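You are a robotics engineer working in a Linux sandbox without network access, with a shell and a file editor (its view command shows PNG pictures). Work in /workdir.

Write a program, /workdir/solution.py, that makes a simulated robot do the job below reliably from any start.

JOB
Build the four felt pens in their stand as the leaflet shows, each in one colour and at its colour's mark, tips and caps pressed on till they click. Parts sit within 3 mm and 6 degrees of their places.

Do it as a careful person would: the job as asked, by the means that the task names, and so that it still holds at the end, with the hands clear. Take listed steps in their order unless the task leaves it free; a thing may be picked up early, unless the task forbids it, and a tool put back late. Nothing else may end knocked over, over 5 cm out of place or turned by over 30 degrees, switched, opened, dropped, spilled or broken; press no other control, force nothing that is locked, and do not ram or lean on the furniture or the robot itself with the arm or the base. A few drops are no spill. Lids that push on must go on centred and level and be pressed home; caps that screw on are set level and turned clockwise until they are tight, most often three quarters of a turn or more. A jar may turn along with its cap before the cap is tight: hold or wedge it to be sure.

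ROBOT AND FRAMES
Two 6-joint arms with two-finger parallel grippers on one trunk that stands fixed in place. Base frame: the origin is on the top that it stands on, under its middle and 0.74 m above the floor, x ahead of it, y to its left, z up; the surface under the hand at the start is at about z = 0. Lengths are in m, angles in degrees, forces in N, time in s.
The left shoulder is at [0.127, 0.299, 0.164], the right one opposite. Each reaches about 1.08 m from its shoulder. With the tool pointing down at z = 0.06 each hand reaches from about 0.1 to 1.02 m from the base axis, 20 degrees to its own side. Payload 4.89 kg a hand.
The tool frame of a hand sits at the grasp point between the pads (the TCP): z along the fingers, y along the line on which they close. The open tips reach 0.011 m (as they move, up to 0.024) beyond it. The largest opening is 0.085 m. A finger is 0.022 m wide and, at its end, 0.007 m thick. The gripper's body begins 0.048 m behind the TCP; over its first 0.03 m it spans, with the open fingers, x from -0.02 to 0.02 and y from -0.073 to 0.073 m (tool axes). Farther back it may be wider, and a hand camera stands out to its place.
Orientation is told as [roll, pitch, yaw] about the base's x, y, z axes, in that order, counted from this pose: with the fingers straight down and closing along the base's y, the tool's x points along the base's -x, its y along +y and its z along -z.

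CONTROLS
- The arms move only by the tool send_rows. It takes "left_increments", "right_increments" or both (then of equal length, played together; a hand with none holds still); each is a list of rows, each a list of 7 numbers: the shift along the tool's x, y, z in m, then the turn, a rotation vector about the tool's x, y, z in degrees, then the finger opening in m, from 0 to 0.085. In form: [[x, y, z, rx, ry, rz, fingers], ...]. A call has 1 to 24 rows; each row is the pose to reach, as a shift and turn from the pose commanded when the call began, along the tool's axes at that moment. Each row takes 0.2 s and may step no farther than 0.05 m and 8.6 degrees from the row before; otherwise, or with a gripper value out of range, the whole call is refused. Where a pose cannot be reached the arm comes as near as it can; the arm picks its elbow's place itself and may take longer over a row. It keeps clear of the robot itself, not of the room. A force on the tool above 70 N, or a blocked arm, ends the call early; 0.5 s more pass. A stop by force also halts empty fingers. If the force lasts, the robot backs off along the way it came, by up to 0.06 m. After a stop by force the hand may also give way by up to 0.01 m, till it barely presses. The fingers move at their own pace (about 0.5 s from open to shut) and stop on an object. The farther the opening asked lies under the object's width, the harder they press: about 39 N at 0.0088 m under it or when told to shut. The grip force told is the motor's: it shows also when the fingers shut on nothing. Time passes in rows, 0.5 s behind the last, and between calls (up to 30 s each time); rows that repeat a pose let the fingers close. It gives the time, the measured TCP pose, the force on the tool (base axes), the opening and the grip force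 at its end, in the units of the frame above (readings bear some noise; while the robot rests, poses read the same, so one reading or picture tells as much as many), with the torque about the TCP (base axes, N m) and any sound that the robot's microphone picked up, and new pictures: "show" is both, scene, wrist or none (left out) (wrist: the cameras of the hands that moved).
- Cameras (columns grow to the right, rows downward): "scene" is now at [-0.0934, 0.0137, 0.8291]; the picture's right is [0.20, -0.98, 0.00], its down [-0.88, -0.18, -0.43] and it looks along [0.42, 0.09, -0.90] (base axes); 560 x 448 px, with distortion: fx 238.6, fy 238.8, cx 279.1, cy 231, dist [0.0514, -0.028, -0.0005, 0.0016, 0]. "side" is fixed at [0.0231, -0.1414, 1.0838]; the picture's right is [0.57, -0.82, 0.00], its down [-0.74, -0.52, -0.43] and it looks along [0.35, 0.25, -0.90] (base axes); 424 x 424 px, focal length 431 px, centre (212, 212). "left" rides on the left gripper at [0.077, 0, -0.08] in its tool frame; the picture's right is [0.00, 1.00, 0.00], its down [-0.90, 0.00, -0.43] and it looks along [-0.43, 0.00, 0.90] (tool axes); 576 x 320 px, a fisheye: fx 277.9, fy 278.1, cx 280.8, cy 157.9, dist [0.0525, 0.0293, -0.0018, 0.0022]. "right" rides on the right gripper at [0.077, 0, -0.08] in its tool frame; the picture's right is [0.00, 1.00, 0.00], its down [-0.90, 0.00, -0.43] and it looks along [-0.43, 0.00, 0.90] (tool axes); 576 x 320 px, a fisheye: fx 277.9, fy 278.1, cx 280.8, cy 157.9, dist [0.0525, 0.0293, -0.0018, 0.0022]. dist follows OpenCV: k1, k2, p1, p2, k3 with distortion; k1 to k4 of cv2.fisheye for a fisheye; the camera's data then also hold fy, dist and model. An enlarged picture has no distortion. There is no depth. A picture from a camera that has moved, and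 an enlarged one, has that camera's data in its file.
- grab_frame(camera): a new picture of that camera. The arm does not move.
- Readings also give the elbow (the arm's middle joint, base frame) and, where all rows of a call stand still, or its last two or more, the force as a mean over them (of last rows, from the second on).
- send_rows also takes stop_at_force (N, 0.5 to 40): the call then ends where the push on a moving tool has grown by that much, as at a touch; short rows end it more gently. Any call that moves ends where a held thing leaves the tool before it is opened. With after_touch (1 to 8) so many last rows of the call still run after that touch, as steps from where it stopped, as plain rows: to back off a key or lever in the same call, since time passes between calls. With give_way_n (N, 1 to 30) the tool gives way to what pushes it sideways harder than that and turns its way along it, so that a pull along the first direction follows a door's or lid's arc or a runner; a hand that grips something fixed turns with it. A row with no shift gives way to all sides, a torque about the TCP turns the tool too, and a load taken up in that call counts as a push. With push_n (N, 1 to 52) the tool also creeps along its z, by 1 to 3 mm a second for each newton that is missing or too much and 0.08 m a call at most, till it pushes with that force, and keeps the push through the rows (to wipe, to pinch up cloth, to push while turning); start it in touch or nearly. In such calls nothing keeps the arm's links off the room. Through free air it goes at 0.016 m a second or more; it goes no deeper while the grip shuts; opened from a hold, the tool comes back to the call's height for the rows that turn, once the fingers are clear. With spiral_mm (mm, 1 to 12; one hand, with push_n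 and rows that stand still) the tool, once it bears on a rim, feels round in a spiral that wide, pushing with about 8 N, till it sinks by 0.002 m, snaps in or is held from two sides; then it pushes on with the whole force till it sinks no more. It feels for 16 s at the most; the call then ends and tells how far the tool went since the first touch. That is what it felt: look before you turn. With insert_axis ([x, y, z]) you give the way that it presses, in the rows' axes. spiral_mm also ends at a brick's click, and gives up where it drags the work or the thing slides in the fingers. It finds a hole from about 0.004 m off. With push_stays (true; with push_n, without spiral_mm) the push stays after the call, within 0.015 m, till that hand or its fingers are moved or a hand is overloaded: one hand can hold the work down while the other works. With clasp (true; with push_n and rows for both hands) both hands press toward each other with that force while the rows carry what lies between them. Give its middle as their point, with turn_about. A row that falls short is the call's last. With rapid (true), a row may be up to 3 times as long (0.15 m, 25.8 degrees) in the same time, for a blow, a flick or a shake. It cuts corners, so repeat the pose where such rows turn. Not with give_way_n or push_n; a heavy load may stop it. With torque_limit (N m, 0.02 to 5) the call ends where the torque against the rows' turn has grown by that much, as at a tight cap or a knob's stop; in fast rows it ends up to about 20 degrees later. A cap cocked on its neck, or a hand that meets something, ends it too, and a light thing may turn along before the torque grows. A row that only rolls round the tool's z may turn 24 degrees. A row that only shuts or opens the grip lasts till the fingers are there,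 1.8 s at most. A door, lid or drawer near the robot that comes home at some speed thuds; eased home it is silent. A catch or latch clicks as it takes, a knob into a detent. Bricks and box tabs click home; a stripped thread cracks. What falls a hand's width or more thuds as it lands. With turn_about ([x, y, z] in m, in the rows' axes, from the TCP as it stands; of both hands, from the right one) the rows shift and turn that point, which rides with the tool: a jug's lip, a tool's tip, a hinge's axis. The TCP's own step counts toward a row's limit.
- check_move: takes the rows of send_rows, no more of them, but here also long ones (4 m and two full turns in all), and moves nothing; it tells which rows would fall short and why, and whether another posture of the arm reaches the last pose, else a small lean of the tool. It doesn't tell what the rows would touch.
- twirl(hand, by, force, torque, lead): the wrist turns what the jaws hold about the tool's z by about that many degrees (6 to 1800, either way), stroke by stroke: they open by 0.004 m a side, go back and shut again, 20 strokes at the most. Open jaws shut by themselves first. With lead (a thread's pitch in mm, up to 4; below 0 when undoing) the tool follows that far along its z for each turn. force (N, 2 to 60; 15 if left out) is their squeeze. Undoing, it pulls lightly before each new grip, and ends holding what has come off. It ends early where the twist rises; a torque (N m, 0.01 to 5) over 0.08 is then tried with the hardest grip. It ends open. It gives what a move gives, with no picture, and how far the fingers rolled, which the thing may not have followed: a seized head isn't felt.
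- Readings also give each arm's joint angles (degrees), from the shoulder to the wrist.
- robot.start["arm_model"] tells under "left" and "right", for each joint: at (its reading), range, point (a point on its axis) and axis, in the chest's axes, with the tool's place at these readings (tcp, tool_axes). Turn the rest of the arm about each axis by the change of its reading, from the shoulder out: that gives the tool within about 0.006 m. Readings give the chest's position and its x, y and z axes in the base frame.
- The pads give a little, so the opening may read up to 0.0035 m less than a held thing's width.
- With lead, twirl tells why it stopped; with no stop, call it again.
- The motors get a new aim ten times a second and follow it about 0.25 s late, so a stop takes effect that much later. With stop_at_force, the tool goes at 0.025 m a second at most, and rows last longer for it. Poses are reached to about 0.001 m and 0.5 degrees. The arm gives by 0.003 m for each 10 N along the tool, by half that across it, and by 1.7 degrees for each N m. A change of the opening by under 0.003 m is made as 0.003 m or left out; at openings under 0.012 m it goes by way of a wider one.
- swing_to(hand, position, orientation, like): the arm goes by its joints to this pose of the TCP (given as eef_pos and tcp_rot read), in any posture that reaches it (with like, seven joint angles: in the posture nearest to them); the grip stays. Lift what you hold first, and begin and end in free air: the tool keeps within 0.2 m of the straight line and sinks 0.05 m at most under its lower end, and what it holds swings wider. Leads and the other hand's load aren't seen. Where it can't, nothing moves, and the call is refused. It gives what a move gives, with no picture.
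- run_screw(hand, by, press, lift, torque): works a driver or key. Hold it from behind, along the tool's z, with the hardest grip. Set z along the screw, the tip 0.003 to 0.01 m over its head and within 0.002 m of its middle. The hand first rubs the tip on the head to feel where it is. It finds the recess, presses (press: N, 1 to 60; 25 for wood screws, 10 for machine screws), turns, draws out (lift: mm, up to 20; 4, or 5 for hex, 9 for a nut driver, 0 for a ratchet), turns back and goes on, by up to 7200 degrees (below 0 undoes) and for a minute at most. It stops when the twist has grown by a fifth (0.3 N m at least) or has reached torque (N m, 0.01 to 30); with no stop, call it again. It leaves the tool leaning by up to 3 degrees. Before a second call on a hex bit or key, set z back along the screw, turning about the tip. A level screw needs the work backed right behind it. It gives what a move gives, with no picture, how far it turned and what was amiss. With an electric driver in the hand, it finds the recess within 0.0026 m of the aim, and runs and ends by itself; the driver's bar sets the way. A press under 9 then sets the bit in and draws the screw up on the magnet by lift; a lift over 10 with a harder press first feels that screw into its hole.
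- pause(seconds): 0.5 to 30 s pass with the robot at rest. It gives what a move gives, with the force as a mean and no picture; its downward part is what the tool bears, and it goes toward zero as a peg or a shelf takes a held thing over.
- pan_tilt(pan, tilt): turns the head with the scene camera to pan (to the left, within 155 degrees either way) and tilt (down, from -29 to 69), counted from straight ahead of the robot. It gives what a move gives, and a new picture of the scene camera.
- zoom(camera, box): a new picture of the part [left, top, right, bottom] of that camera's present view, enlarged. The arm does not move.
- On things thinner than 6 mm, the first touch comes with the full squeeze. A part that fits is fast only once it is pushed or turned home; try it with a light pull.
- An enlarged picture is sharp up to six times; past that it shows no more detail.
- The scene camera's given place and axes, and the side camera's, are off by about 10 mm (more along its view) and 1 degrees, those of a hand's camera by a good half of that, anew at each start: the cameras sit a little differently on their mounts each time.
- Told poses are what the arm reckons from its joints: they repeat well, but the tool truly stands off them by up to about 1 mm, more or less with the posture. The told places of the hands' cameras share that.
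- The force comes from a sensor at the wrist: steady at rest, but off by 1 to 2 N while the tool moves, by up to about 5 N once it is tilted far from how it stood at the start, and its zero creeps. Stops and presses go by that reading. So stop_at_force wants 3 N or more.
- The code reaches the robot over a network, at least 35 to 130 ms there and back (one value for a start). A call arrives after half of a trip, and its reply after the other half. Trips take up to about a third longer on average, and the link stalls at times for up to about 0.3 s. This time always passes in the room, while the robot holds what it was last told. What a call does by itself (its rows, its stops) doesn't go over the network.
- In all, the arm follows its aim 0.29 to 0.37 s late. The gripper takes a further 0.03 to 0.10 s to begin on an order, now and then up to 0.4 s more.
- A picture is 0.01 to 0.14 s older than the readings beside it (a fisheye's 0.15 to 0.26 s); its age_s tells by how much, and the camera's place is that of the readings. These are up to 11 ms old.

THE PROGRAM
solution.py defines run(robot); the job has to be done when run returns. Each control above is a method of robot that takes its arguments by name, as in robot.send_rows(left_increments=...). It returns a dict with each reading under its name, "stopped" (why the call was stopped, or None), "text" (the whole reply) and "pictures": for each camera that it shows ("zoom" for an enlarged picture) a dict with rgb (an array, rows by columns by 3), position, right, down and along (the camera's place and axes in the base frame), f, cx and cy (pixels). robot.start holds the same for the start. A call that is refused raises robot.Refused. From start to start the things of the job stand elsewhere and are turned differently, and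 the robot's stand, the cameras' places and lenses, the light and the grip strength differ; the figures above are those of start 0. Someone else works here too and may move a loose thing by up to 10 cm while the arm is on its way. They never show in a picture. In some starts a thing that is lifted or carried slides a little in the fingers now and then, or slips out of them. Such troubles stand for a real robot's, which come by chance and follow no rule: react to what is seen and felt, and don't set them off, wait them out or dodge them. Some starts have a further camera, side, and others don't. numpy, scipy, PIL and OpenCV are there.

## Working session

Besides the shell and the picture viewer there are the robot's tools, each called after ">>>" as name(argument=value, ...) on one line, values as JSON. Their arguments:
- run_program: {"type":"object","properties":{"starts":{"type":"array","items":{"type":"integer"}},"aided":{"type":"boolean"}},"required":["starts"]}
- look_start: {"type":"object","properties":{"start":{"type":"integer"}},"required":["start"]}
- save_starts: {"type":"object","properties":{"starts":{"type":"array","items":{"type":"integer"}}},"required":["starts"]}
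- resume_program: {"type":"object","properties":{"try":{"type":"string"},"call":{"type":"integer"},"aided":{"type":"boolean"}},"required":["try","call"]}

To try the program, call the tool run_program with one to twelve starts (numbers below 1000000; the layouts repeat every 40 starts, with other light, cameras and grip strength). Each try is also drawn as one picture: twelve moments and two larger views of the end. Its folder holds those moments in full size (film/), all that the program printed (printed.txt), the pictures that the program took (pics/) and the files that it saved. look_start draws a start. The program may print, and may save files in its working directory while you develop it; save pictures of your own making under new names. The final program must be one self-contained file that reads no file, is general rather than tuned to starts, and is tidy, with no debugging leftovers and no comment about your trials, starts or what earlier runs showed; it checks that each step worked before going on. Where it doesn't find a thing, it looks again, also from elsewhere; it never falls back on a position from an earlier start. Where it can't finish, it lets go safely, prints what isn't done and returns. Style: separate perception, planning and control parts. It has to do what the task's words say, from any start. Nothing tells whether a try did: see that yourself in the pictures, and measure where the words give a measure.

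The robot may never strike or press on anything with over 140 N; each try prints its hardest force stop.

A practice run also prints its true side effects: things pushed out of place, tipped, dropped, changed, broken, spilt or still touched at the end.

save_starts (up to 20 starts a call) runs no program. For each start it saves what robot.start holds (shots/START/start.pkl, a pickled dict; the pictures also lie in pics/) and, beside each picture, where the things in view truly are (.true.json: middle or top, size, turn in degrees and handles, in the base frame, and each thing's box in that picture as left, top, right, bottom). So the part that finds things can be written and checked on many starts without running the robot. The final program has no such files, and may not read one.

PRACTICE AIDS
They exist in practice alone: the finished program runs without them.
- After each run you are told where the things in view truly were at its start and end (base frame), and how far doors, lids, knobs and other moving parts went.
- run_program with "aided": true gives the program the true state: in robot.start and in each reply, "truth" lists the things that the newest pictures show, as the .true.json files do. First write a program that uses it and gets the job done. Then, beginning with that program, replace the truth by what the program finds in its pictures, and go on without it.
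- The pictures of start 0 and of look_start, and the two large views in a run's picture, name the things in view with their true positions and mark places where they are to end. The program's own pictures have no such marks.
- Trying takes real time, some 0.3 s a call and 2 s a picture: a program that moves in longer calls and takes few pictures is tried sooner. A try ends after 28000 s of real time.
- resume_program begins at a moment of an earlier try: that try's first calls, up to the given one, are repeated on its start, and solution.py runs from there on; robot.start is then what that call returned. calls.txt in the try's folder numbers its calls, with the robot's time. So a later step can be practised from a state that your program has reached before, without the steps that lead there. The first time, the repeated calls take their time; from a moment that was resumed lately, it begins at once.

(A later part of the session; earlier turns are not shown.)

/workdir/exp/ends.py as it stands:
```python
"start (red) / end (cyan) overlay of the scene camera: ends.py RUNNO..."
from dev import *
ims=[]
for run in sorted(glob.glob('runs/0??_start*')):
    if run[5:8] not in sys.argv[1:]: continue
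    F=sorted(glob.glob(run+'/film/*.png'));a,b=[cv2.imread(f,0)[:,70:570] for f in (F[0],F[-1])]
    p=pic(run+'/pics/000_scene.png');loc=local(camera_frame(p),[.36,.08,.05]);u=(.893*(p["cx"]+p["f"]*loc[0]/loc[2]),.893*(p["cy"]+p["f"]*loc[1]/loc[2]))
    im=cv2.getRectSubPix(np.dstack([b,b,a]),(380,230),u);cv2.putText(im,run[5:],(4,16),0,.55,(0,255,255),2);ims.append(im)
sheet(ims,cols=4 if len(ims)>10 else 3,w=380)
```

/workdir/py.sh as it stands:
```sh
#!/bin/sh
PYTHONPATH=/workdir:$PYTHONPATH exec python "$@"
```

>>> run_program(starts=[360,361,364,366,369,372,379,384])

```text
start 360: the program ran to its end; ended at 1511 s after 949 calls; force stops 0; side effects: none; picture: runs/039_start360/film.png
truly, at the start (base frame, m): pen stand middle [0.282, 0.122, 0.015], turned -77.0 degrees; felt pen barrel middle [0.343, 0.342, 0.048], turned -88.0 degrees; ink core middle [0.277, 0.395, 0.039], turned -88.0 degrees; felt pen barrel middle [0.338, 0.454, 0.048], turned -88.0 degrees; ink core middle [0.282, 0.283, 0.039], turned -88.0 degrees; felt pen barrel middle [0.346, 0.286, 0.048], turned -88.0 degrees; ink core middle [0.274, 0.451, 0.039], turned -88.0 degrees; felt pen barrel middle [0.341, 0.398, 0.048], turned -88.0 degrees; ink core middle [0.279, 0.339, 0.039], turned -88.0 degrees; felt pen tip middle [0.226, -0.283, 0.007], turned -79.0 degrees; felt pen cap middle [0.376, -0.11, 0.025], turned 20.0 degrees; felt pen tip middle [0.197, -0.196, 0.007], turned 169.0 degrees; felt pen cap middle [0.338, -0.048, 0.025], turned -97.0 degrees; felt pen tip middle [0.201, -0.162, 0.007], turned 19.0 degrees; felt pen cap middle [0.315, -0.219, 0.025], turned -108.0 degrees; felt pen tip middle [0.182, -0.064, 0.007], turned 115.0 degrees
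truly, at the end (base frame, m): pen stand middle [0.282, 0.122, 0.015], turned -77.0 degrees; felt pen barrel middle [0.273, 0.201, 0.048], turned -58.0 degrees; ink core middle [0.272, 0.201, 0.047], turned -135.0 degrees; felt pen barrel middle [0.284, 0.15, 0.048], turned -28.0 degrees; ink core middle [0.284, 0.15, 0.047], turned -12.0 degrees; felt pen barrel middle [0.296, 0.099, 0.048], turned -59.0 degrees; ink core middle [0.296, 0.099, 0.047], turned 114.0 degrees; felt pen barrel middle [0.307, 0.048, 0.048], turned -42.0 degrees; ink core middle [0.307, 0.048, 0.047], turned -110.0 degrees; felt pen tip middle [0.273, 0.201, 0.103], turned 45.0 degrees; felt pen cap middle [0.273, 0.199, 0.105], turned -79.0 degrees; felt pen tip middle [0.284, 0.15, 0.103], turned 149.0 degrees; felt pen cap middle [0.284, 0.149, 0.105], turned -77.0 degrees; felt pen tip middle [0.295, 0.099, 0.103], turned -150.0 degrees; felt pen cap middle [0.296, 0.097, 0.105], turned -77.0 degrees; felt pen tip middle [0.307, 0.048, 0.103], turned -122.0 degrees
1511s c949 z100 All four pens are built. (0 setbacks, cpu 59)

start 361: the program ran to its end; ended at 1343 s after 880 calls; force stops 0; side effects: none; picture: runs/039_start361/film.png
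truly, at the start (base frame, m): pen stand middle [0.296, -0.016, 0.015], turned 143.0 degrees; felt pen barrel middle [0.333, 0.233, 0.048], turned -102.0 degrees; ink core middle [0.282, 0.302, 0.039], turned -102.0 degrees; felt pen barrel middle [0.356, 0.343, 0.048], turned -102.0 degrees; ink core middle [0.258, 0.192, 0.039], turned -102.0 degrees; felt pen barrel middle [0.321, 0.179, 0.048], turned -102.0 degrees; ink core middle [0.294, 0.356, 0.039], turned -102.0 degrees; felt pen barrel middle [0.344, 0.288, 0.048], turned -102.0 degrees; ink core middle [0.27, 0.247, 0.039], turned -102.0 degrees; felt pen tip middle [0.208, -0.327, 0.007], turned 123.0 degrees; felt pen cap middle [0.345, -0.207, 0.025], turned 69.0 degrees; felt pen tip middle [0.283, -0.283, 0.027], turned -90.0 degrees; felt pen cap middle [0.335, -0.15, 0.025], turned -76.0 degrees; felt pen tip middle [0.187, -0.231, 0.007], turned 65.0 degrees; felt pen cap middle [0.368, -0.26, 0.025], turned 163.0 degrees; felt pen tip middle [0.283, -0.171, 0.027], turned -90.0 degrees
truly, at the end (base frame, m): pen stand middle [0.296, -0.016, 0.015], turned 143.0 degrees; felt pen barrel middle [0.354, -0.069, 0.048], turned -56.0 degrees; ink core middle [0.354, -0.069, 0.047], turned -74.0 degrees; felt pen barrel middle [0.312, -0.038, 0.048], turned -57.0 degrees; ink core middle [0.312, -0.037, 0.047], turned -81.0 degrees; felt pen barrel middle [0.27, -0.007, 0.048], turned -48.0 degrees; ink core middle [0.27, -0.006, 0.047], turned -61.0 degrees; felt pen barrel middle [0.229, 0.024, 0.048], turned -55.0 degrees; ink core middle [0.229, 0.025, 0.047], turned -63.0 degrees; felt pen tip middle [0.354, -0.069, 0.103], turned 60.0 degrees; felt pen cap middle [0.353, -0.068, 0.105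], turned 143.0 degrees; felt pen tip middle [0.312, -0.038, 0.103], turned 15.0 degrees; felt pen cap middle [0.311, -0.037, 0.105], turned 143.0 degrees; felt pen tip middle [0.27, -0.007, 0.103], turned -135.0 degrees; felt pen cap middle [0.269, -0.006, 0.105], turned 143.0 degrees; felt pen tip middle [0.229, 0.024, 0.103], turned 30.0 degrees
1343s c880 z93 All four pens are built. (0 setbacks, cpu 59)

start 364: the program ran to its end; ended at 1455 s after 889 calls; force stops 0; side effects: none; picture: runs/039_start364/film.png
truly, at the start (base frame, m): pen stand middle [0.213, 0.003, 0.015], turned 18.0 degrees; felt pen barrel middle [0.28, 0.301, 0.048], turned -100.0 degrees; ink core middle [0.227, 0.367, 0.039], turned -100.0 degrees; felt pen barrel middle [0.3, 0.411, 0.048], turned -100.0 degrees; ink core middle [0.207, 0.257, 0.039], turned -100.0 degrees; felt pen barrel middle [0.27, 0.246, 0.048], turned -100.0 degrees; ink core middle [0.237, 0.422, 0.039], turned -100.0 degrees; felt pen barrel middle [0.29, 0.356, 0.048], turned -100.0 degrees; ink core middle [0.217, 0.312, 0.039], turned -100.0 degrees; felt pen tip middle [0.233, -0.289, 0.027], turned -90.0 degrees; felt pen cap middle [0.319, -0.178, 0.025], turned 134.0 degrees; felt pen tip middle [0.233, -0.233, 0.027], turned -90.0 degrees; felt pen cap middle [0.36, -0.087, 0.008], turned 94.0 degrees; felt pen tip middle [0.233, -0.177, 0.027], turned -90.0 degrees; felt pen cap middle [0.377, -0.262, 0.008], turned -10.0 degrees; felt pen tip middle [0.186, -0.149, 0.007], turned -105.0 degrees
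truly, at the end (base frame, m): pen stand middle [0.213, 0.003, 0.015], turned 18.0 degrees; felt pen barrel middle [0.137, -0.014, 0.048], turned -7.0 degrees; ink core middle [0.136, -0.014, 0.047], turned 50.0 degrees; felt pen barrel middle [0.186, 0.002, 0.048], turned -67.0 degrees; ink core middle [0.186, 0.003, 0.047], turned 136.0 degrees; felt pen barrel middle [0.236, 0.018, 0.048], turned -10.0 degrees; ink core middle [0.236, 0.019, 0.047], turned 49.0 degrees; felt pen barrel middle [0.285, 0.034, 0.048], turned -114.0 degrees; ink core middle [0.286, 0.034, 0.047], turned 75.0 degrees; felt pen cap middle [0.138, -0.013, 0.105], turned 18.0 degrees; felt pen cap middle [0.187, 0.003, 0.105], turned 19.0 degrees; felt pen tip middle [0.236, 0.018, 0.103], turned -61.0 degrees; felt pen cap middle [0.237, 0.019, 0.105], turned 17.0 degrees; felt pen tip middle [0.285, 0.034, 0.103], turned -164.0 degrees; felt pen cap middle [0.286, 0.034, 0.105], turned 18.0 degrees; barrel block middle [0.253, 0.334, 0.011], turned -100.0 degrees
1455s c889 z93 All four pens are built. (0 setbacks, cpu 62)

start 366: the program ran to its end; ended at 1374 s after 923 calls; force stops 0; side effects: none; picture: runs/039_start366/film.png
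truly, at the start (base frame, m): pen stand middle [0.315, 0.134, 0.015], turned -124.0 degrees; felt pen barrel middle [0.348, 0.358, 0.048], turned -85.0 degrees; ink core middle [0.279, 0.409, 0.039], turned -85.0 degrees; felt pen barrel middle [0.339, 0.47, 0.048], turned -85.0 degrees; ink core middle [0.288, 0.297, 0.039], turned -85.0 degrees; felt pen barrel middle [0.352, 0.302, 0.048], turned -85.0 degrees; ink core middle [0.275, 0.464, 0.039], turned -85.0 degrees; felt pen barrel middle [0.343, 0.414, 0.048], turned -85.0 degrees; ink core middle [0.284, 0.353, 0.039], turned -85.0 degrees; felt pen tip middle [0.236, -0.279, 0.007], turned -96.0 degrees; felt pen cap middle [0.313, -0.122, 0.025], turned -90.0 degrees; felt pen tip middle [0.189, -0.189, 0.007], turned 64.0 degrees; felt pen cap middle [0.367, -0.064, 0.025], turned -180.0 degrees; felt pen tip middle [0.228, -0.093, 0.007], turned 41.0 degrees; felt pen cap middle [0.348, -0.183, 0.041], turned 0.0 degrees; felt pen tip middle [0.283, -0.071, 0.027], turned -90.0 degrees
truly, at the end (base frame, m): pen stand middle [0.315, 0.134, 0.015], turned -124.0 degrees; felt pen barrel middle [0.366, 0.193, 0.048], turned 33.0 degrees; ink core middle [0.366, 0.193, 0.047], turned 129.0 degrees; felt pen barrel middle [0.336, 0.151, 0.048], turned -29.0 degrees; ink core middle [0.336, 0.15, 0.047], turned -12.0 degrees; felt pen barrel middle [0.307, 0.108, 0.048], turned 35.0 degrees; ink core middle [0.308, 0.108, 0.047], turned 141.0 degrees; felt pen barrel middle [0.278, 0.065, 0.048], turned -36.0 degrees; ink core middle [0.278, 0.065, 0.047], turned -83.0 degrees; felt pen tip middle [0.366, 0.194, 0.103], turned 73.0 degrees; felt pen cap middle [0.365, 0.192, 0.105], turned -125.0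 degrees; felt pen tip middle [0.336, 0.151, 0.103], turned -126.0 degrees; felt pen cap middle [0.336, 0.15, 0.105], turned -124.0 degrees; felt pen tip middle [0.308, 0.108, 0.103], turned -26.0 degrees; felt pen cap middle [0.307, 0.107, 0.105], turned -124.0 degrees; felt pen tip middle [0.278, 0.065, 0.103], turned -75.0 degrees
1374s c923 z96 All four pens are built. (0 setbacks, cpu 58)

start 369: the program ran to its end; ended at 1596 s after 970 calls; force stops 0; side effects: none; picture: runs/039_start369/film.png
truly, at the start (base frame, m): pen stand middle [0.272, 0.118, 0.015], turned -82.0 degrees; felt pen barrel middle [0.324, 0.339, 0.048], turned -89.0 degrees; ink core middle [0.259, 0.394, 0.039], turned -89.0 degrees; felt pen barrel middle [0.322, 0.451, 0.048], turned -89.0 degrees; ink core middle [0.262, 0.282, 0.039], turned -89.0 degrees; felt pen barrel middle [0.326, 0.283, 0.048], turned -89.0 degrees; ink core middle [0.258, 0.45, 0.039], turned -89.0 degrees; felt pen barrel middle [0.323, 0.395, 0.048], turned -89.0 degrees; ink core middle [0.26, 0.338, 0.039], turned -89.0 degrees; felt pen tip middle [0.213, -0.239, 0.007], turned 67.0 degrees; felt pen cap middle [0.348, -0.127, 0.041], turned 0.0 degrees; felt pen tip middle [0.208, -0.173, 0.007], turned -174.0 degrees; felt pen cap middle [0.404, -0.031, 0.008], turned 29.0 degrees; felt pen tip middle [0.228, -0.134, 0.007], turned -2.0 degrees; felt pen cap middle [0.334, -0.207, 0.025], turned -152.0 degrees; felt pen tip middle [0.23, -0.085, 0.007], turned -57.0 degrees
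truly, at the end (base frame, m): pen stand middle [0.272, 0.118, 0.015], turned -82.0 degrees; felt pen barrel middle [0.269, 0.197, 0.048], turned -59.0 degrees; ink core middle [0.27, 0.197, 0.047], turned 162.0 degrees; felt pen barrel middle [0.277, 0.146, 0.048], turned -31.0 degrees; ink core middle [0.276, 0.146, 0.047], turned -30.0 degrees; felt pen barrel middle [0.284, 0.094, 0.048], turned -58.0 degrees; ink core middle [0.284, 0.094, 0.047], turned 98.0 degrees; felt pen barrel middle [0.291, 0.042, 0.048], turned -43.0 degrees; ink core middle [0.291, 0.042, 0.047], turned 129.0 degrees; felt pen tip middle [0.27, 0.197, 0.103], turned 27.0 degrees; felt pen cap middle [0.27, 0.196, 0.105], turned -82.0 degrees; felt pen tip middle [0.277, 0.145, 0.103], turned -104.0 degrees; felt pen cap middle [0.277, 0.144, 0.105], turned -83.0 degrees; felt pen tip middle [0.285, 0.094, 0.103], turned -15.0 degrees; felt pen cap middle [0.285, 0.093, 0.105], turned -82.0 degrees; felt pen tip middle [0.291, 0.042, 0.103], turned -180.0 degrees
1596s c970 z102 All four pens are built. (0 setbacks, cpu 68)

start 372: the program ran to its end; ended at 1514 s after 950 calls; force stops 0; side effects: none; picture: runs/039_start372/film.png
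truly, at the start (base frame, m): pen stand middle [0.242, 0.091, 0.015], turned -154.0 degrees; felt pen barrel middle [0.28, 0.293, 0.048], turned -98.0 degrees; ink core middle [0.224, 0.357, 0.039], turned -98.0 degrees; felt pen barrel middle [0.295, 0.404, 0.048], turned -98.0 degrees; ink core middle [0.21, 0.246, 0.039], turned -98.0 degrees; felt pen barrel middle [0.273, 0.238, 0.048], turned -98.0 degrees; ink core middle [0.232, 0.412, 0.039], turned -98.0 degrees; felt pen barrel middle [0.288, 0.349, 0.048], turned -98.0 degrees; ink core middle [0.217, 0.301, 0.039], turned -98.0 degrees; felt pen tip middle [0.255, -0.332, 0.007], turned -162.0 degrees; felt pen cap middle [0.384, -0.15, 0.008], turned 19.0 degrees; felt pen tip middle [0.158, -0.198, 0.007], turned 153.0 degrees; felt pen cap middle [0.273, -0.097, 0.025], turned -152.0 degrees; felt pen tip middle [0.233, -0.177, 0.027], turned -90.0 degrees; felt pen cap middle [0.298, -0.233, 0.041], turned 0.0 degrees; felt pen tip middle [0.233, -0.121, 0.027], turned -90.0 degrees
truly, at the end (base frame, m): pen stand middle [0.242, 0.091, 0.015], turned -154.0 degrees; felt pen barrel middle [0.316, 0.118, 0.048], turned 8.0 degrees; ink core middle [0.316, 0.118, 0.047], turned 77.0 degrees; felt pen barrel middle [0.269, 0.096, 0.048], turned -9.0 degrees; ink core middle [0.268, 0.096, 0.047], turned 153.0 degrees; felt pen barrel middle [0.222, 0.073, 0.048], turned -6.0 degrees; ink core middle [0.222, 0.073, 0.047], turned 66.0 degrees; felt pen barrel middle [0.176, 0.05, 0.048], turned -129.0 degrees; ink core middle [0.176, 0.05, 0.047], turned 110.0 degrees; felt pen tip middle [0.316, 0.118, 0.103], turned -166.0 degrees; felt pen cap middle [0.315, 0.118, 0.105], turned -153.0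 degrees; felt pen tip middle [0.269, 0.096, 0.103], turned -65.0 degrees; felt pen cap middle [0.268, 0.095, 0.105], turned -155.0 degrees; felt pen tip middle [0.222, 0.073, 0.103], turned 60.0 degrees; felt pen cap middle [0.221, 0.072, 0.105], turned -154.0 degrees; felt pen tip middle [0.176, 0.05, 0.103], turned 60.0 degrees
1514s c950 z95 All four pens are built. (1 setbacks, cpu 62)

start 379: the program ran to its end; ended at 1472 s after 923 calls; force stops 0; side effects: none; picture: runs/039_start379/film.png
truly, at the start (base frame, m): pen stand middle [0.342, 0.077, 0.015], turned -5.0 degrees; felt pen barrel middle [0.343, 0.294, 0.048], turned -97.0 degrees; ink core middle [0.287, 0.358, 0.039], turned -97.0 degrees; felt pen barrel middle [0.357, 0.405, 0.048], turned -97.0 degrees; ink core middle [0.273, 0.247, 0.039], turned -97.0 degrees; felt pen barrel middle [0.336, 0.239, 0.048], turned -97.0 degrees; ink core middle [0.294, 0.413, 0.039], turned -97.0 degrees; felt pen barrel middle [0.35, 0.35, 0.048], turned -97.0 degrees; ink core middle [0.28, 0.302, 0.039], turned -97.0 degrees; felt pen tip middle [0.283, -0.289, 0.027], turned -90.0 degrees; felt pen cap middle [0.348, -0.177, 0.041], turned 0.0 degrees; felt pen tip middle [0.225, -0.199, 0.007], turned 144.0 degrees; felt pen cap middle [0.354, -0.103, 0.025], turned -140.0 degrees; felt pen tip middle [0.196, -0.155, 0.007], turned 80.0 degrees; felt pen cap middle [0.375, -0.216, 0.025], turned 35.0 degrees; felt pen tip middle [0.237, -0.11, 0.007], turned -119.0 degrees
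truly, at the end (base frame, m): pen stand middle [0.342, 0.077, 0.015], turned -5.0 degrees; felt pen barrel middle [0.265, 0.092, 0.048], turned -35.0 degrees; ink core middle [0.266, 0.093, 0.047], turned -114.0 degrees; felt pen barrel middle [0.317, 0.087, 0.048], turned -37.0 degrees; ink core middle [0.317, 0.087, 0.047], turned -52.0 degrees; felt pen barrel middle [0.369, 0.082, 0.048], turned -31.0 degrees; ink core middle [0.369, 0.082, 0.047], turned -43.0 degrees; felt pen barrel middle [0.421, 0.078, 0.048], turned -35.0 degrees; ink core middle [0.42, 0.078, 0.047], turned -27.0 degrees; felt pen tip middle [0.265, 0.092, 0.103], turned 30.0 degrees; felt pen cap middle [0.267, 0.092, 0.105], turned -5.0 degrees; felt pen tip middle [0.317, 0.087, 0.103], turned -101.0 degrees; felt pen cap middle [0.319, 0.087, 0.105], turned -6.0 degrees; felt pen tip middle [0.369, 0.082, 0.103], turned -88.0 degrees; felt pen cap middle [0.371, 0.082, 0.105], turned -5.0 degrees; felt pen tip middle [0.421, 0.078, 0.103], turned -75.0 degrees
1472s c923 z98 All four pens are built. (0 setbacks, cpu 61)

start 384: the program ran to its end; ended at 1615 s after 988 calls; force stops 0; side effects: none; picture: runs/039_start384/film.png
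truly, at the start (base frame, m): pen stand middle [0.268, -0.011, 0.015], turned -131.0 degrees; felt pen barrel middle [0.341, 0.222, 0.048], turned -78.0 degrees; ink core middle [0.267, 0.264, 0.039], turned -78.0 degrees; felt pen barrel middle [0.318, 0.332, 0.048], turned -78.0 degrees; ink core middle [0.29, 0.154, 0.039], turned -78.0 degrees; felt pen barrel middle [0.353, 0.168, 0.048], turned -78.0 degrees; ink core middle [0.255, 0.318, 0.039], turned -78.0 degrees; felt pen barrel middle [0.33, 0.277, 0.048], turned -78.0 degrees; ink core middle [0.279, 0.209, 0.039], turned -78.0 degrees; felt pen tip middle [0.235, -0.421, 0.007], turned -90.0 degrees; felt pen cap middle [0.411, -0.267, 0.008], turned 84.0 degrees; felt pen tip middle [0.283, -0.333, 0.027], turned -90.0 degrees; felt pen cap middle [0.327, -0.173, 0.009], turned -74.0 degrees; felt pen tip middle [0.283, -0.277, 0.027], turned -90.0 degrees; felt pen cap middle [0.422, -0.325, 0.008], turned 36.0 degrees; felt pen tip middle [0.217, -0.243, 0.007], turned -173.0 degrees
truly, at the end (base frame, m): pen stand middle [0.268, -0.011, 0.015], turned -131.0 degrees; felt pen barrel middle [0.325, 0.043, 0.048], turned 42.0 degrees; ink core middle [0.326, 0.043, 0.047], turned -17.0 degrees; felt pen barrel middle [0.291, 0.004, 0.048], turned -33.0 degrees; ink core middle [0.291, 0.004, 0.047], turned -52.0 degrees; felt pen barrel middle [0.257, -0.035, 0.048], turned -98.0 degrees; ink core middle [0.258, -0.036, 0.047], turned 163.0 degrees; felt pen barrel middle [0.223, -0.075, 0.048], turned -48.0 degrees; ink core middle [0.223, -0.075, 0.047], turned -54.0 degrees; felt pen tip middle [0.326, 0.043, 0.103], turned 75.0 degrees; felt pen cap middle [0.325, 0.042, 0.105], turned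 -131.0 degrees; felt pen tip middle [0.291, 0.004, 0.103], turned 46.0 degrees; felt pen cap middle [0.29, 0.003, 0.105], turned -132.0 degrees; felt pen tip middle [0.257, -0.035, 0.103], turned 45.0 degrees; felt pen cap middle [0.256, -0.036, 0.105], turned -132.0 degrees; felt pen tip middle [0.223, -0.075, 0.103], turned 134.0 degrees
1615s c988 z102 All four pens are built. (0 setbacks, cpu 68)
```

```bash
cd /workdir && cat build.sh && ./build.sh final && cp solution.py runs/good_039.py && wc solution.py && awk 'length>100' solution.py | wc -l && grep -n -i -E "debug|open\(|pickle|imwrite|truth|start [0-9]|trial|TODO" solution.py | head -30; ./py.sh exp/ends.py 039; ls runs | tail -20
```

```text
#!/bin/sh
# build.sh [final]: joins src/*.py (plus the debug hooks unless "final") into solution.py
cd /workdir
if [ "$1" = final ]; then cat src/*.py > solution.py; else cat src/*.py dbg/debug.py $1 > solution.py; fi
python -c "import ast;ast.parse(open('solution.py').read())" && python solution.py && wc -l solution.py
2522 solution.py
  2522  14671 119077 solution.py
0
038_start334
039_start360
039_start361
039_start364
039_start366
039_start369
039_start372
039_start379
039_start384
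cand_036.py
good_022.py
good_024.py
good_025.py
good_027.py
good_029.py
good_030.py
good_031.py
good_032.py
good_037.py
good_039.py
```

View /workdir/pics/m.png

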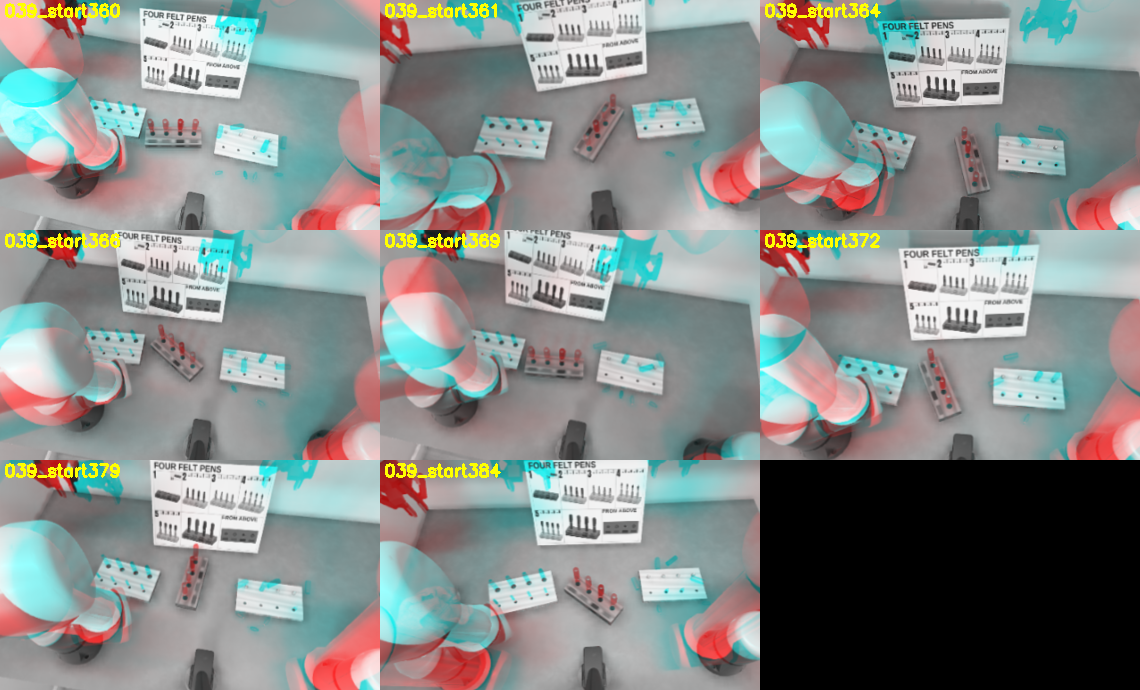

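```bash
cd /workdir && cat exp/ends.py; cat runs/039_start372/printed.txt | head -60
```

```text
"start (red) / end (cyan) overlay of the scene camera: ends.py RUNNO..."
from dev import *
ims=[]
for run in sorted(glob.glob('runs/0??_start*')):
    if run[5:8] not in sys.argv[1:]: continue
    F=sorted(glob.glob(run+'/film/*.png'));a,b=[cv2.imread(f,0)[:,70:570] for f in (F[0],F[-1])]
    p=pic(run+'/pics/000_scene.png');loc=local(camera_frame(p),[.36,.08,.05]);u=(.893*(p["cx"]+p["f"]*loc[0]/loc[2]),.893*(p["cy"]+p["f"]*loc[1]/loc[2]))
    im=cv2.getRectSubPix(np.dstack([b,b,a]),(380,230),u);cv2.putText(im,run[5:],(4,16),0,.55,(0,255,255),2);ims.append(im)
sheet(ims,cols=4 if len(ims)>10 else 3,w=380)
1514s c950 z95 All four pens are built. (1 setbacks, cpu 62)
```

>>> run_program(starts=[30,31,32,33,34], aided=false)

```text
start 30: the program ran to its end; ended at 41 s after 26 calls; force stops 0; side effects: none; picture: runs/040_start30/film.png
truly, at the start (base frame, m): pen stand middle [0.283, 0.146, 0.015], turned 172.0 degrees; felt pen barrel middle [0.284, 0.385, 0.048], turned -104.0 degrees; ink core middle [0.235, 0.455, 0.039], turned -104.0 degrees; felt pen barrel middle [0.311, 0.494, 0.048], turned -104.0 degrees; ink core middle [0.208, 0.346, 0.039], turned -104.0 degrees; felt pen barrel middle [0.27, 0.331, 0.048], turned -104.0 degrees; ink core middle [0.249, 0.509, 0.039], turned -104.0 degrees; felt pen barrel middle [0.297, 0.439, 0.048], turned -104.0 degrees; ink core middle [0.222, 0.4, 0.039], turned -104.0 degrees; felt pen tip middle [0.171, -0.192, 0.007], turned -26.0 degrees; felt pen cap middle [0.395, -0.134, 0.008], turned -47.0 degrees; felt pen tip middle [0.233, -0.133, 0.027], turned -90.0 degrees; felt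 pen cap middle [0.277, -0.001, 0.025], turned 82.0 degrees; felt pen tip middle [0.159, -0.056, 0.007], turned 162.0 degrees; felt pen cap middle [0.276, -0.12, 0.025], turned -65.0 degrees; felt pen tip middle [0.233, -0.021, 0.027], turned -90.0 degrees
truly, at the end (base frame, m): pen stand middle [0.283, 0.146, 0.015], turned 172.0 degrees; felt pen barrel middle [0.284, 0.385, 0.048], turned -104.0 degrees; ink core middle [0.235, 0.455, 0.039], turned -104.0 degrees; felt pen barrel middle [0.311, 0.494, 0.048], turned -104.0 degrees; ink core middle [0.208, 0.346, 0.039], turned -104.0 degrees; felt pen barrel middle [0.27, 0.331, 0.048], turned -104.0 degrees; ink core middle [0.249, 0.509, 0.039], turned -104.0 degrees; felt pen barrel middle [0.297, 0.439, 0.048], turned -104.0 degrees; ink core middle [0.222, 0.4, 0.039], turned -104.0 degrees; felt pen tip middle [0.171, -0.192, 0.007], turned -26.0 degrees; felt pen cap middle [0.395, -0.134, 0.008], turned -47.0 degrees; felt pen tip middle [0.233, -0.133, 0.027], turned -90.0 degrees; felt pen cap middle [0.277, -0.001, 0.025], turned 82.0 degrees; felt pen tip middle [0.159, -0.056, 0.007], turned 162.0 degrees; felt pen cap middle [0.276, -0.12, 0.025], turned -65.0 degrees; felt pen cap middle [0.263, -0.22, 0.025], turned -164.0 degrees
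Looking again, since the left arm cannot get out of the way.
Looking again, since the left arm cannot get out of the way.
Looking again, since the left arm cannot get out of the way.
Looking again, since the left arm cannot get out of the way.
Looking again, since the left arm cannot get out of the way.
Not fitted: red barrel, green barrel, blue barrel, black barrel, red ink core, green ink core, blue ink core, black ink core, red tip, green tip, blue tip, black tip, red cap, green cap, blue cap, black cap.

start 31: the program ran to its end; ended at 1719 s after 1026 calls; force stops 0; side effects: none; picture: runs/040_start31/film.png
truly, at the start (base frame, m): pen stand middle [0.28, 0.025, 0.015], turned 68.0 degrees; felt pen barrel middle [0.338, 0.253, 0.048], turned -86.0 degrees; ink core middle [0.27, 0.304, 0.039], turned -86.0 degrees; felt pen barrel middle [0.33, 0.365, 0.048], turned -86.0 degrees; ink core middle [0.279, 0.193, 0.039], turned -86.0 degrees; felt pen barrel middle [0.343, 0.197, 0.048], turned -86.0 degrees; ink core middle [0.266, 0.36, 0.039], turned -86.0 degrees; felt pen barrel middle [0.334, 0.309, 0.048], turned -86.0 degrees; ink core middle [0.275, 0.248, 0.039], turned -86.0 degrees; felt pen tip middle [0.241, -0.349, 0.007], turned 68.0 degrees; felt pen cap middle [0.319, -0.213, 0.025], turned -24.0 degrees; felt pen tip middle [0.191, -0.291, 0.007], turned 174.0 degrees; felt pen cap middle [0.417, -0.179, 0.008], turned -90.0 degrees; felt pen tip middle [0.221, -0.204, 0.007], turned -8.0 degrees; felt pen cap middle [0.339, -0.302, 0.025], turned -135.0 degrees; felt pen tip middle [0.283, -0.171, 0.027], turned -90.0 degrees
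truly, at the end (base frame, m): pen stand middle [0.281, 0.024, 0.015], turned 68.0 degrees; felt pen barrel middle [0.244, -0.045, 0.048], turned -83.0 degrees; felt pen barrel middle [0.264, 0.003, 0.048], turned -40.0 degrees; felt pen barrel middle [0.283, 0.052, 0.048], turned -89.0 degrees; felt pen barrel middle [0.303, 0.1, 0.048], turned -26.0 degrees; felt pen tip middle [0.244, -0.045, 0.103], turned -59.0 degrees; felt pen cap middle [0.244, -0.044, 0.105], turned 68.0 degrees; felt pen tip middle [0.264, 0.003, 0.103], turned 46.0 degrees; felt pen cap middle [0.264, 0.004, 0.105], turned 67.0 degrees; felt pen tip middle [0.283, 0.052, 0.103], turned -19.0 degrees; felt pen cap middle [0.284, 0.053, 0.105], turned 70.0 degrees; felt pen cap middle [0.303, 0.101, 0.105], turned 67.0 degrees; yellow t-shirt middle [0.232, 0.584, 0.035], its own corners (two of the hem, then the upper outer ends) [[0.207, 0.644, 0.001], [0.254, 0.593, 0.001], [0.22, 0.48, 0.002], [0.192, 0.56, 0.001]], the middle of its top edge [0.211, 0.568, 0.077], 17% lying open; barrel block middle [0.304, 0.279, 0.011], turned -86.0 degrees
All four pens are built.

start 32: the program ran to its end; ended at 1679 s after 1038 calls; force stops 0; side effects: none; picture: runs/040_start32/film.png
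truly, at the start (base frame, m): pen stand middle [0.36, 0.003, 0.015], turned -165.0 degrees; felt pen barrel middle [0.345, 0.276, 0.048], turned -85.0 degrees; ink core middle [0.277, 0.326, 0.039], turned -85.0 degrees; felt pen barrel middle [0.336, 0.387, 0.048], turned -85.0 degrees; ink core middle [0.286, 0.214, 0.039], turned -85.0 degrees; felt pen barrel middle [0.35, 0.22, 0.048], turned -85.0 degrees; ink core middle [0.272, 0.382, 0.039], turned -85.0 degrees; felt pen barrel middle [0.34, 0.331, 0.048], turned -85.0 degrees; ink core middle [0.281, 0.27, 0.039], turned -85.0 degrees; felt pen tip middle [0.276, -0.334, 0.007], turned -26.0 degrees; felt pen cap middle [0.354, -0.155, 0.025], turned -137.0 degrees; felt pen tip middle [0.229, -0.23, 0.007], turned 163.0 degrees; felt pen cap middle [0.363, -0.106, 0.025], turned -177.0 degrees; felt pen tip middle [0.232, -0.165, 0.007], turned -124.0 degrees; felt pen cap middle [0.398, -0.243, 0.018], turned -117.0 degrees; felt pen tip middle [0.2, -0.139, 0.007], turned 13.0 degrees
truly, at the end (base frame, m): pen stand middle [0.36, 0.003, 0.015], turned -165.0 degrees; felt pen barrel middle [0.438, 0.016, 0.048], turned 4.0 degrees; ink core middle [0.438, 0.016, 0.047], turned -70.0 degrees; felt pen barrel middle [0.387, 0.002, 0.048], turned -25.0 degrees; ink core middle [0.387, 0.002, 0.047], turned -9.0 degrees; felt pen barrel middle [0.338, -0.011, 0.048], turned 4.0 degrees; ink core middle [0.338, -0.011, 0.047], turned 112.0 degrees; felt pen barrel middle [0.287, -0.025, 0.048], turned -41.0 degrees; ink core middle [0.288, -0.025, 0.047], turned -32.0 degrees; felt pen tip middle [0.438, 0.016, 0.103], turned 29.0 degrees; felt pen cap middle [0.436, 0.016, 0.105], turned -164.0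 degrees; felt pen tip middle [0.387, 0.002, 0.103], turned 134.0 degrees; felt pen cap middle [0.386, 0.002, 0.105], turned -163.0 degrees; felt pen tip middle [0.337, -0.011, 0.103], turned -178.0 degrees; felt pen cap middle [0.336, -0.012, 0.105], turned -164.0 degrees; felt pen tip middle [0.287, -0.025, 0.103], turned -164.0 degrees
All four pens are built.

start 33: the program ran to its end; ended at 1513 s after 910 calls; force stops 0; side effects: none; picture: runs/040_start33/film.png
truly, at the start (base frame, m): pen stand middle [0.291, 0.072, 0.015], turned -136.0 degrees; felt pen barrel middle [0.289, 0.303, 0.048], turned -102.0 degrees; ink core middle [0.237, 0.371, 0.039], turned -102.0 degrees; felt pen barrel middle [0.311, 0.413, 0.048], turned -102.0 degrees; ink core middle [0.215, 0.261, 0.039], turned -102.0 degrees; felt pen barrel middle [0.277, 0.249, 0.048], turned -102.0 degrees; ink core middle [0.248, 0.426, 0.039], turned -102.0 degrees; felt pen barrel middle [0.3, 0.358, 0.048], turned -102.0 degrees; ink core middle [0.226, 0.316, 0.039], turned -102.0 degrees; felt pen tip middle [0.274, -0.333, 0.007], turned -92.0 degrees; felt pen cap middle [0.307, -0.21, 0.025], turned 23.0 degrees; felt pen tip middle [0.233, -0.233, 0.027], turned -90.0 degrees; felt pen cap middle [0.351, -0.068, 0.01], turned 78.0 degrees; felt pen tip middle [0.185, -0.171, 0.007], turned -113.0 degrees; felt pen cap middle [0.316, -0.253, 0.025], turned 73.0 degrees; felt pen tip middle [0.145, -0.109, 0.007], turned -78.0 degrees
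truly, at the end (base frame, m): pen stand middle [0.291, 0.072, 0.015], turned -136.0 degrees; felt pen barrel middle [0.353, 0.121, 0.048], turned 19.0 degrees; ink core middle [0.352, 0.121, 0.047], turned 58.0 degrees; felt pen barrel middle [0.315, 0.085, 0.048], turned -42.0 degrees; ink core middle [0.315, 0.085, 0.047], turned 144.0 degrees; felt pen barrel middle [0.278, 0.048, 0.048], turned 18.0 degrees; ink core middle [0.277, 0.048, 0.047], turned 60.0 degrees; felt pen barrel middle [0.24, 0.012, 0.048], turned -71.0 degrees; ink core middle [0.24, 0.012, 0.047], turned 86.0 degrees; felt pen tip middle [0.352, 0.121, 0.103], turned -61.0 degrees; felt pen cap middle [0.352, 0.12, 0.105], turned -135.0 degrees; felt pen cap middle [0.314, 0.084, 0.105], turned -135.0 degrees; felt pen tip middle [0.278, 0.048, 0.103], turned -75.0 degrees; felt pen cap middle [0.277, 0.047, 0.105], turned -135.0 degrees; felt pen tip middle [0.24, 0.012, 0.103], turned 166.0 degrees; felt pen cap middle [0.239, 0.011, 0.105], turned -136.0 degrees
All four pens are built.

start 34: the program ran to its end; ended at 1364 s after 850 calls; force stops 0; side effects: none; picture: runs/040_start34/film.png
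truly, at the start (base frame, m): pen stand middle [0.286, -0.005, 0.015], turned 165.0 degrees; felt pen barrel middle [0.336, 0.252, 0.048], turned -109.0 degrees; ink core middle [0.294, 0.326, 0.039], turned -109.0 degrees; felt pen barrel middle [0.373, 0.358, 0.048], turned -109.0 degrees; ink core middle [0.257, 0.22, 0.039], turned -109.0 degrees; felt pen barrel middle [0.318, 0.199, 0.048], turned -109.0 degrees; ink core middle [0.312, 0.379, 0.039], turned -109.0 degrees; felt pen barrel middle [0.354, 0.305, 0.048], turned -109.0 degrees; ink core middle [0.276, 0.273, 0.039], turned -109.0 degrees; felt pen tip middle [0.219, -0.386, 0.007], turned -51.0 degrees; felt pen cap middle [0.408, -0.276, 0.01], turned -10.0 degrees; felt pen tip middle [0.283, -0.283, 0.027], turned -90.0 degrees; felt pen cap middle [0.348, -0.171, 0.041], turned 0.0 degrees; felt pen tip middle [0.217, -0.207, 0.007], turned 68.0 degrees; felt pen cap middle [0.362, -0.322, 0.025], turned 85.0 degrees; felt pen tip middle [0.283, -0.171, 0.027], turned -90.0 degrees
truly, at the end (base frame, m): pen stand middle [0.286, -0.005, 0.015], turned 165.0 degrees; felt pen barrel middle [0.359, -0.034, 0.048], turned -50.0 degrees; ink core middle [0.36, -0.034, 0.047], turned -56.0 degrees; felt pen barrel middle [0.31, -0.02, 0.048], turned -64.0 degrees; ink core middle [0.31, -0.02, 0.047], turned -59.0 degrees; felt pen barrel middle [0.259, -0.006, 0.048], turned -53.0 degrees; ink core middle [0.259, -0.006, 0.047], turned -57.0 degrees; felt pen barrel middle [0.209, 0.008, 0.048], turned -64.0 degrees; ink core middle [0.209, 0.007, 0.047], turned -54.0 degrees; felt pen tip middle [0.359, -0.034, 0.103], turned -136.0 degrees; felt pen cap middle [0.358, -0.033, 0.105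], turned 165.0 degrees; felt pen tip middle [0.31, -0.02, 0.103], turned -74.0 degrees; felt pen cap middle [0.308, -0.019, 0.105], turned 164.0 degrees; felt pen tip middle [0.259, -0.006, 0.103], turned 78.0 degrees; felt pen cap middle [0.258, -0.005, 0.105], turned 165.0 degrees; felt pen tip middle [0.209, 0.008, 0.103], turned -45.0 degrees
All four pens are built.
```

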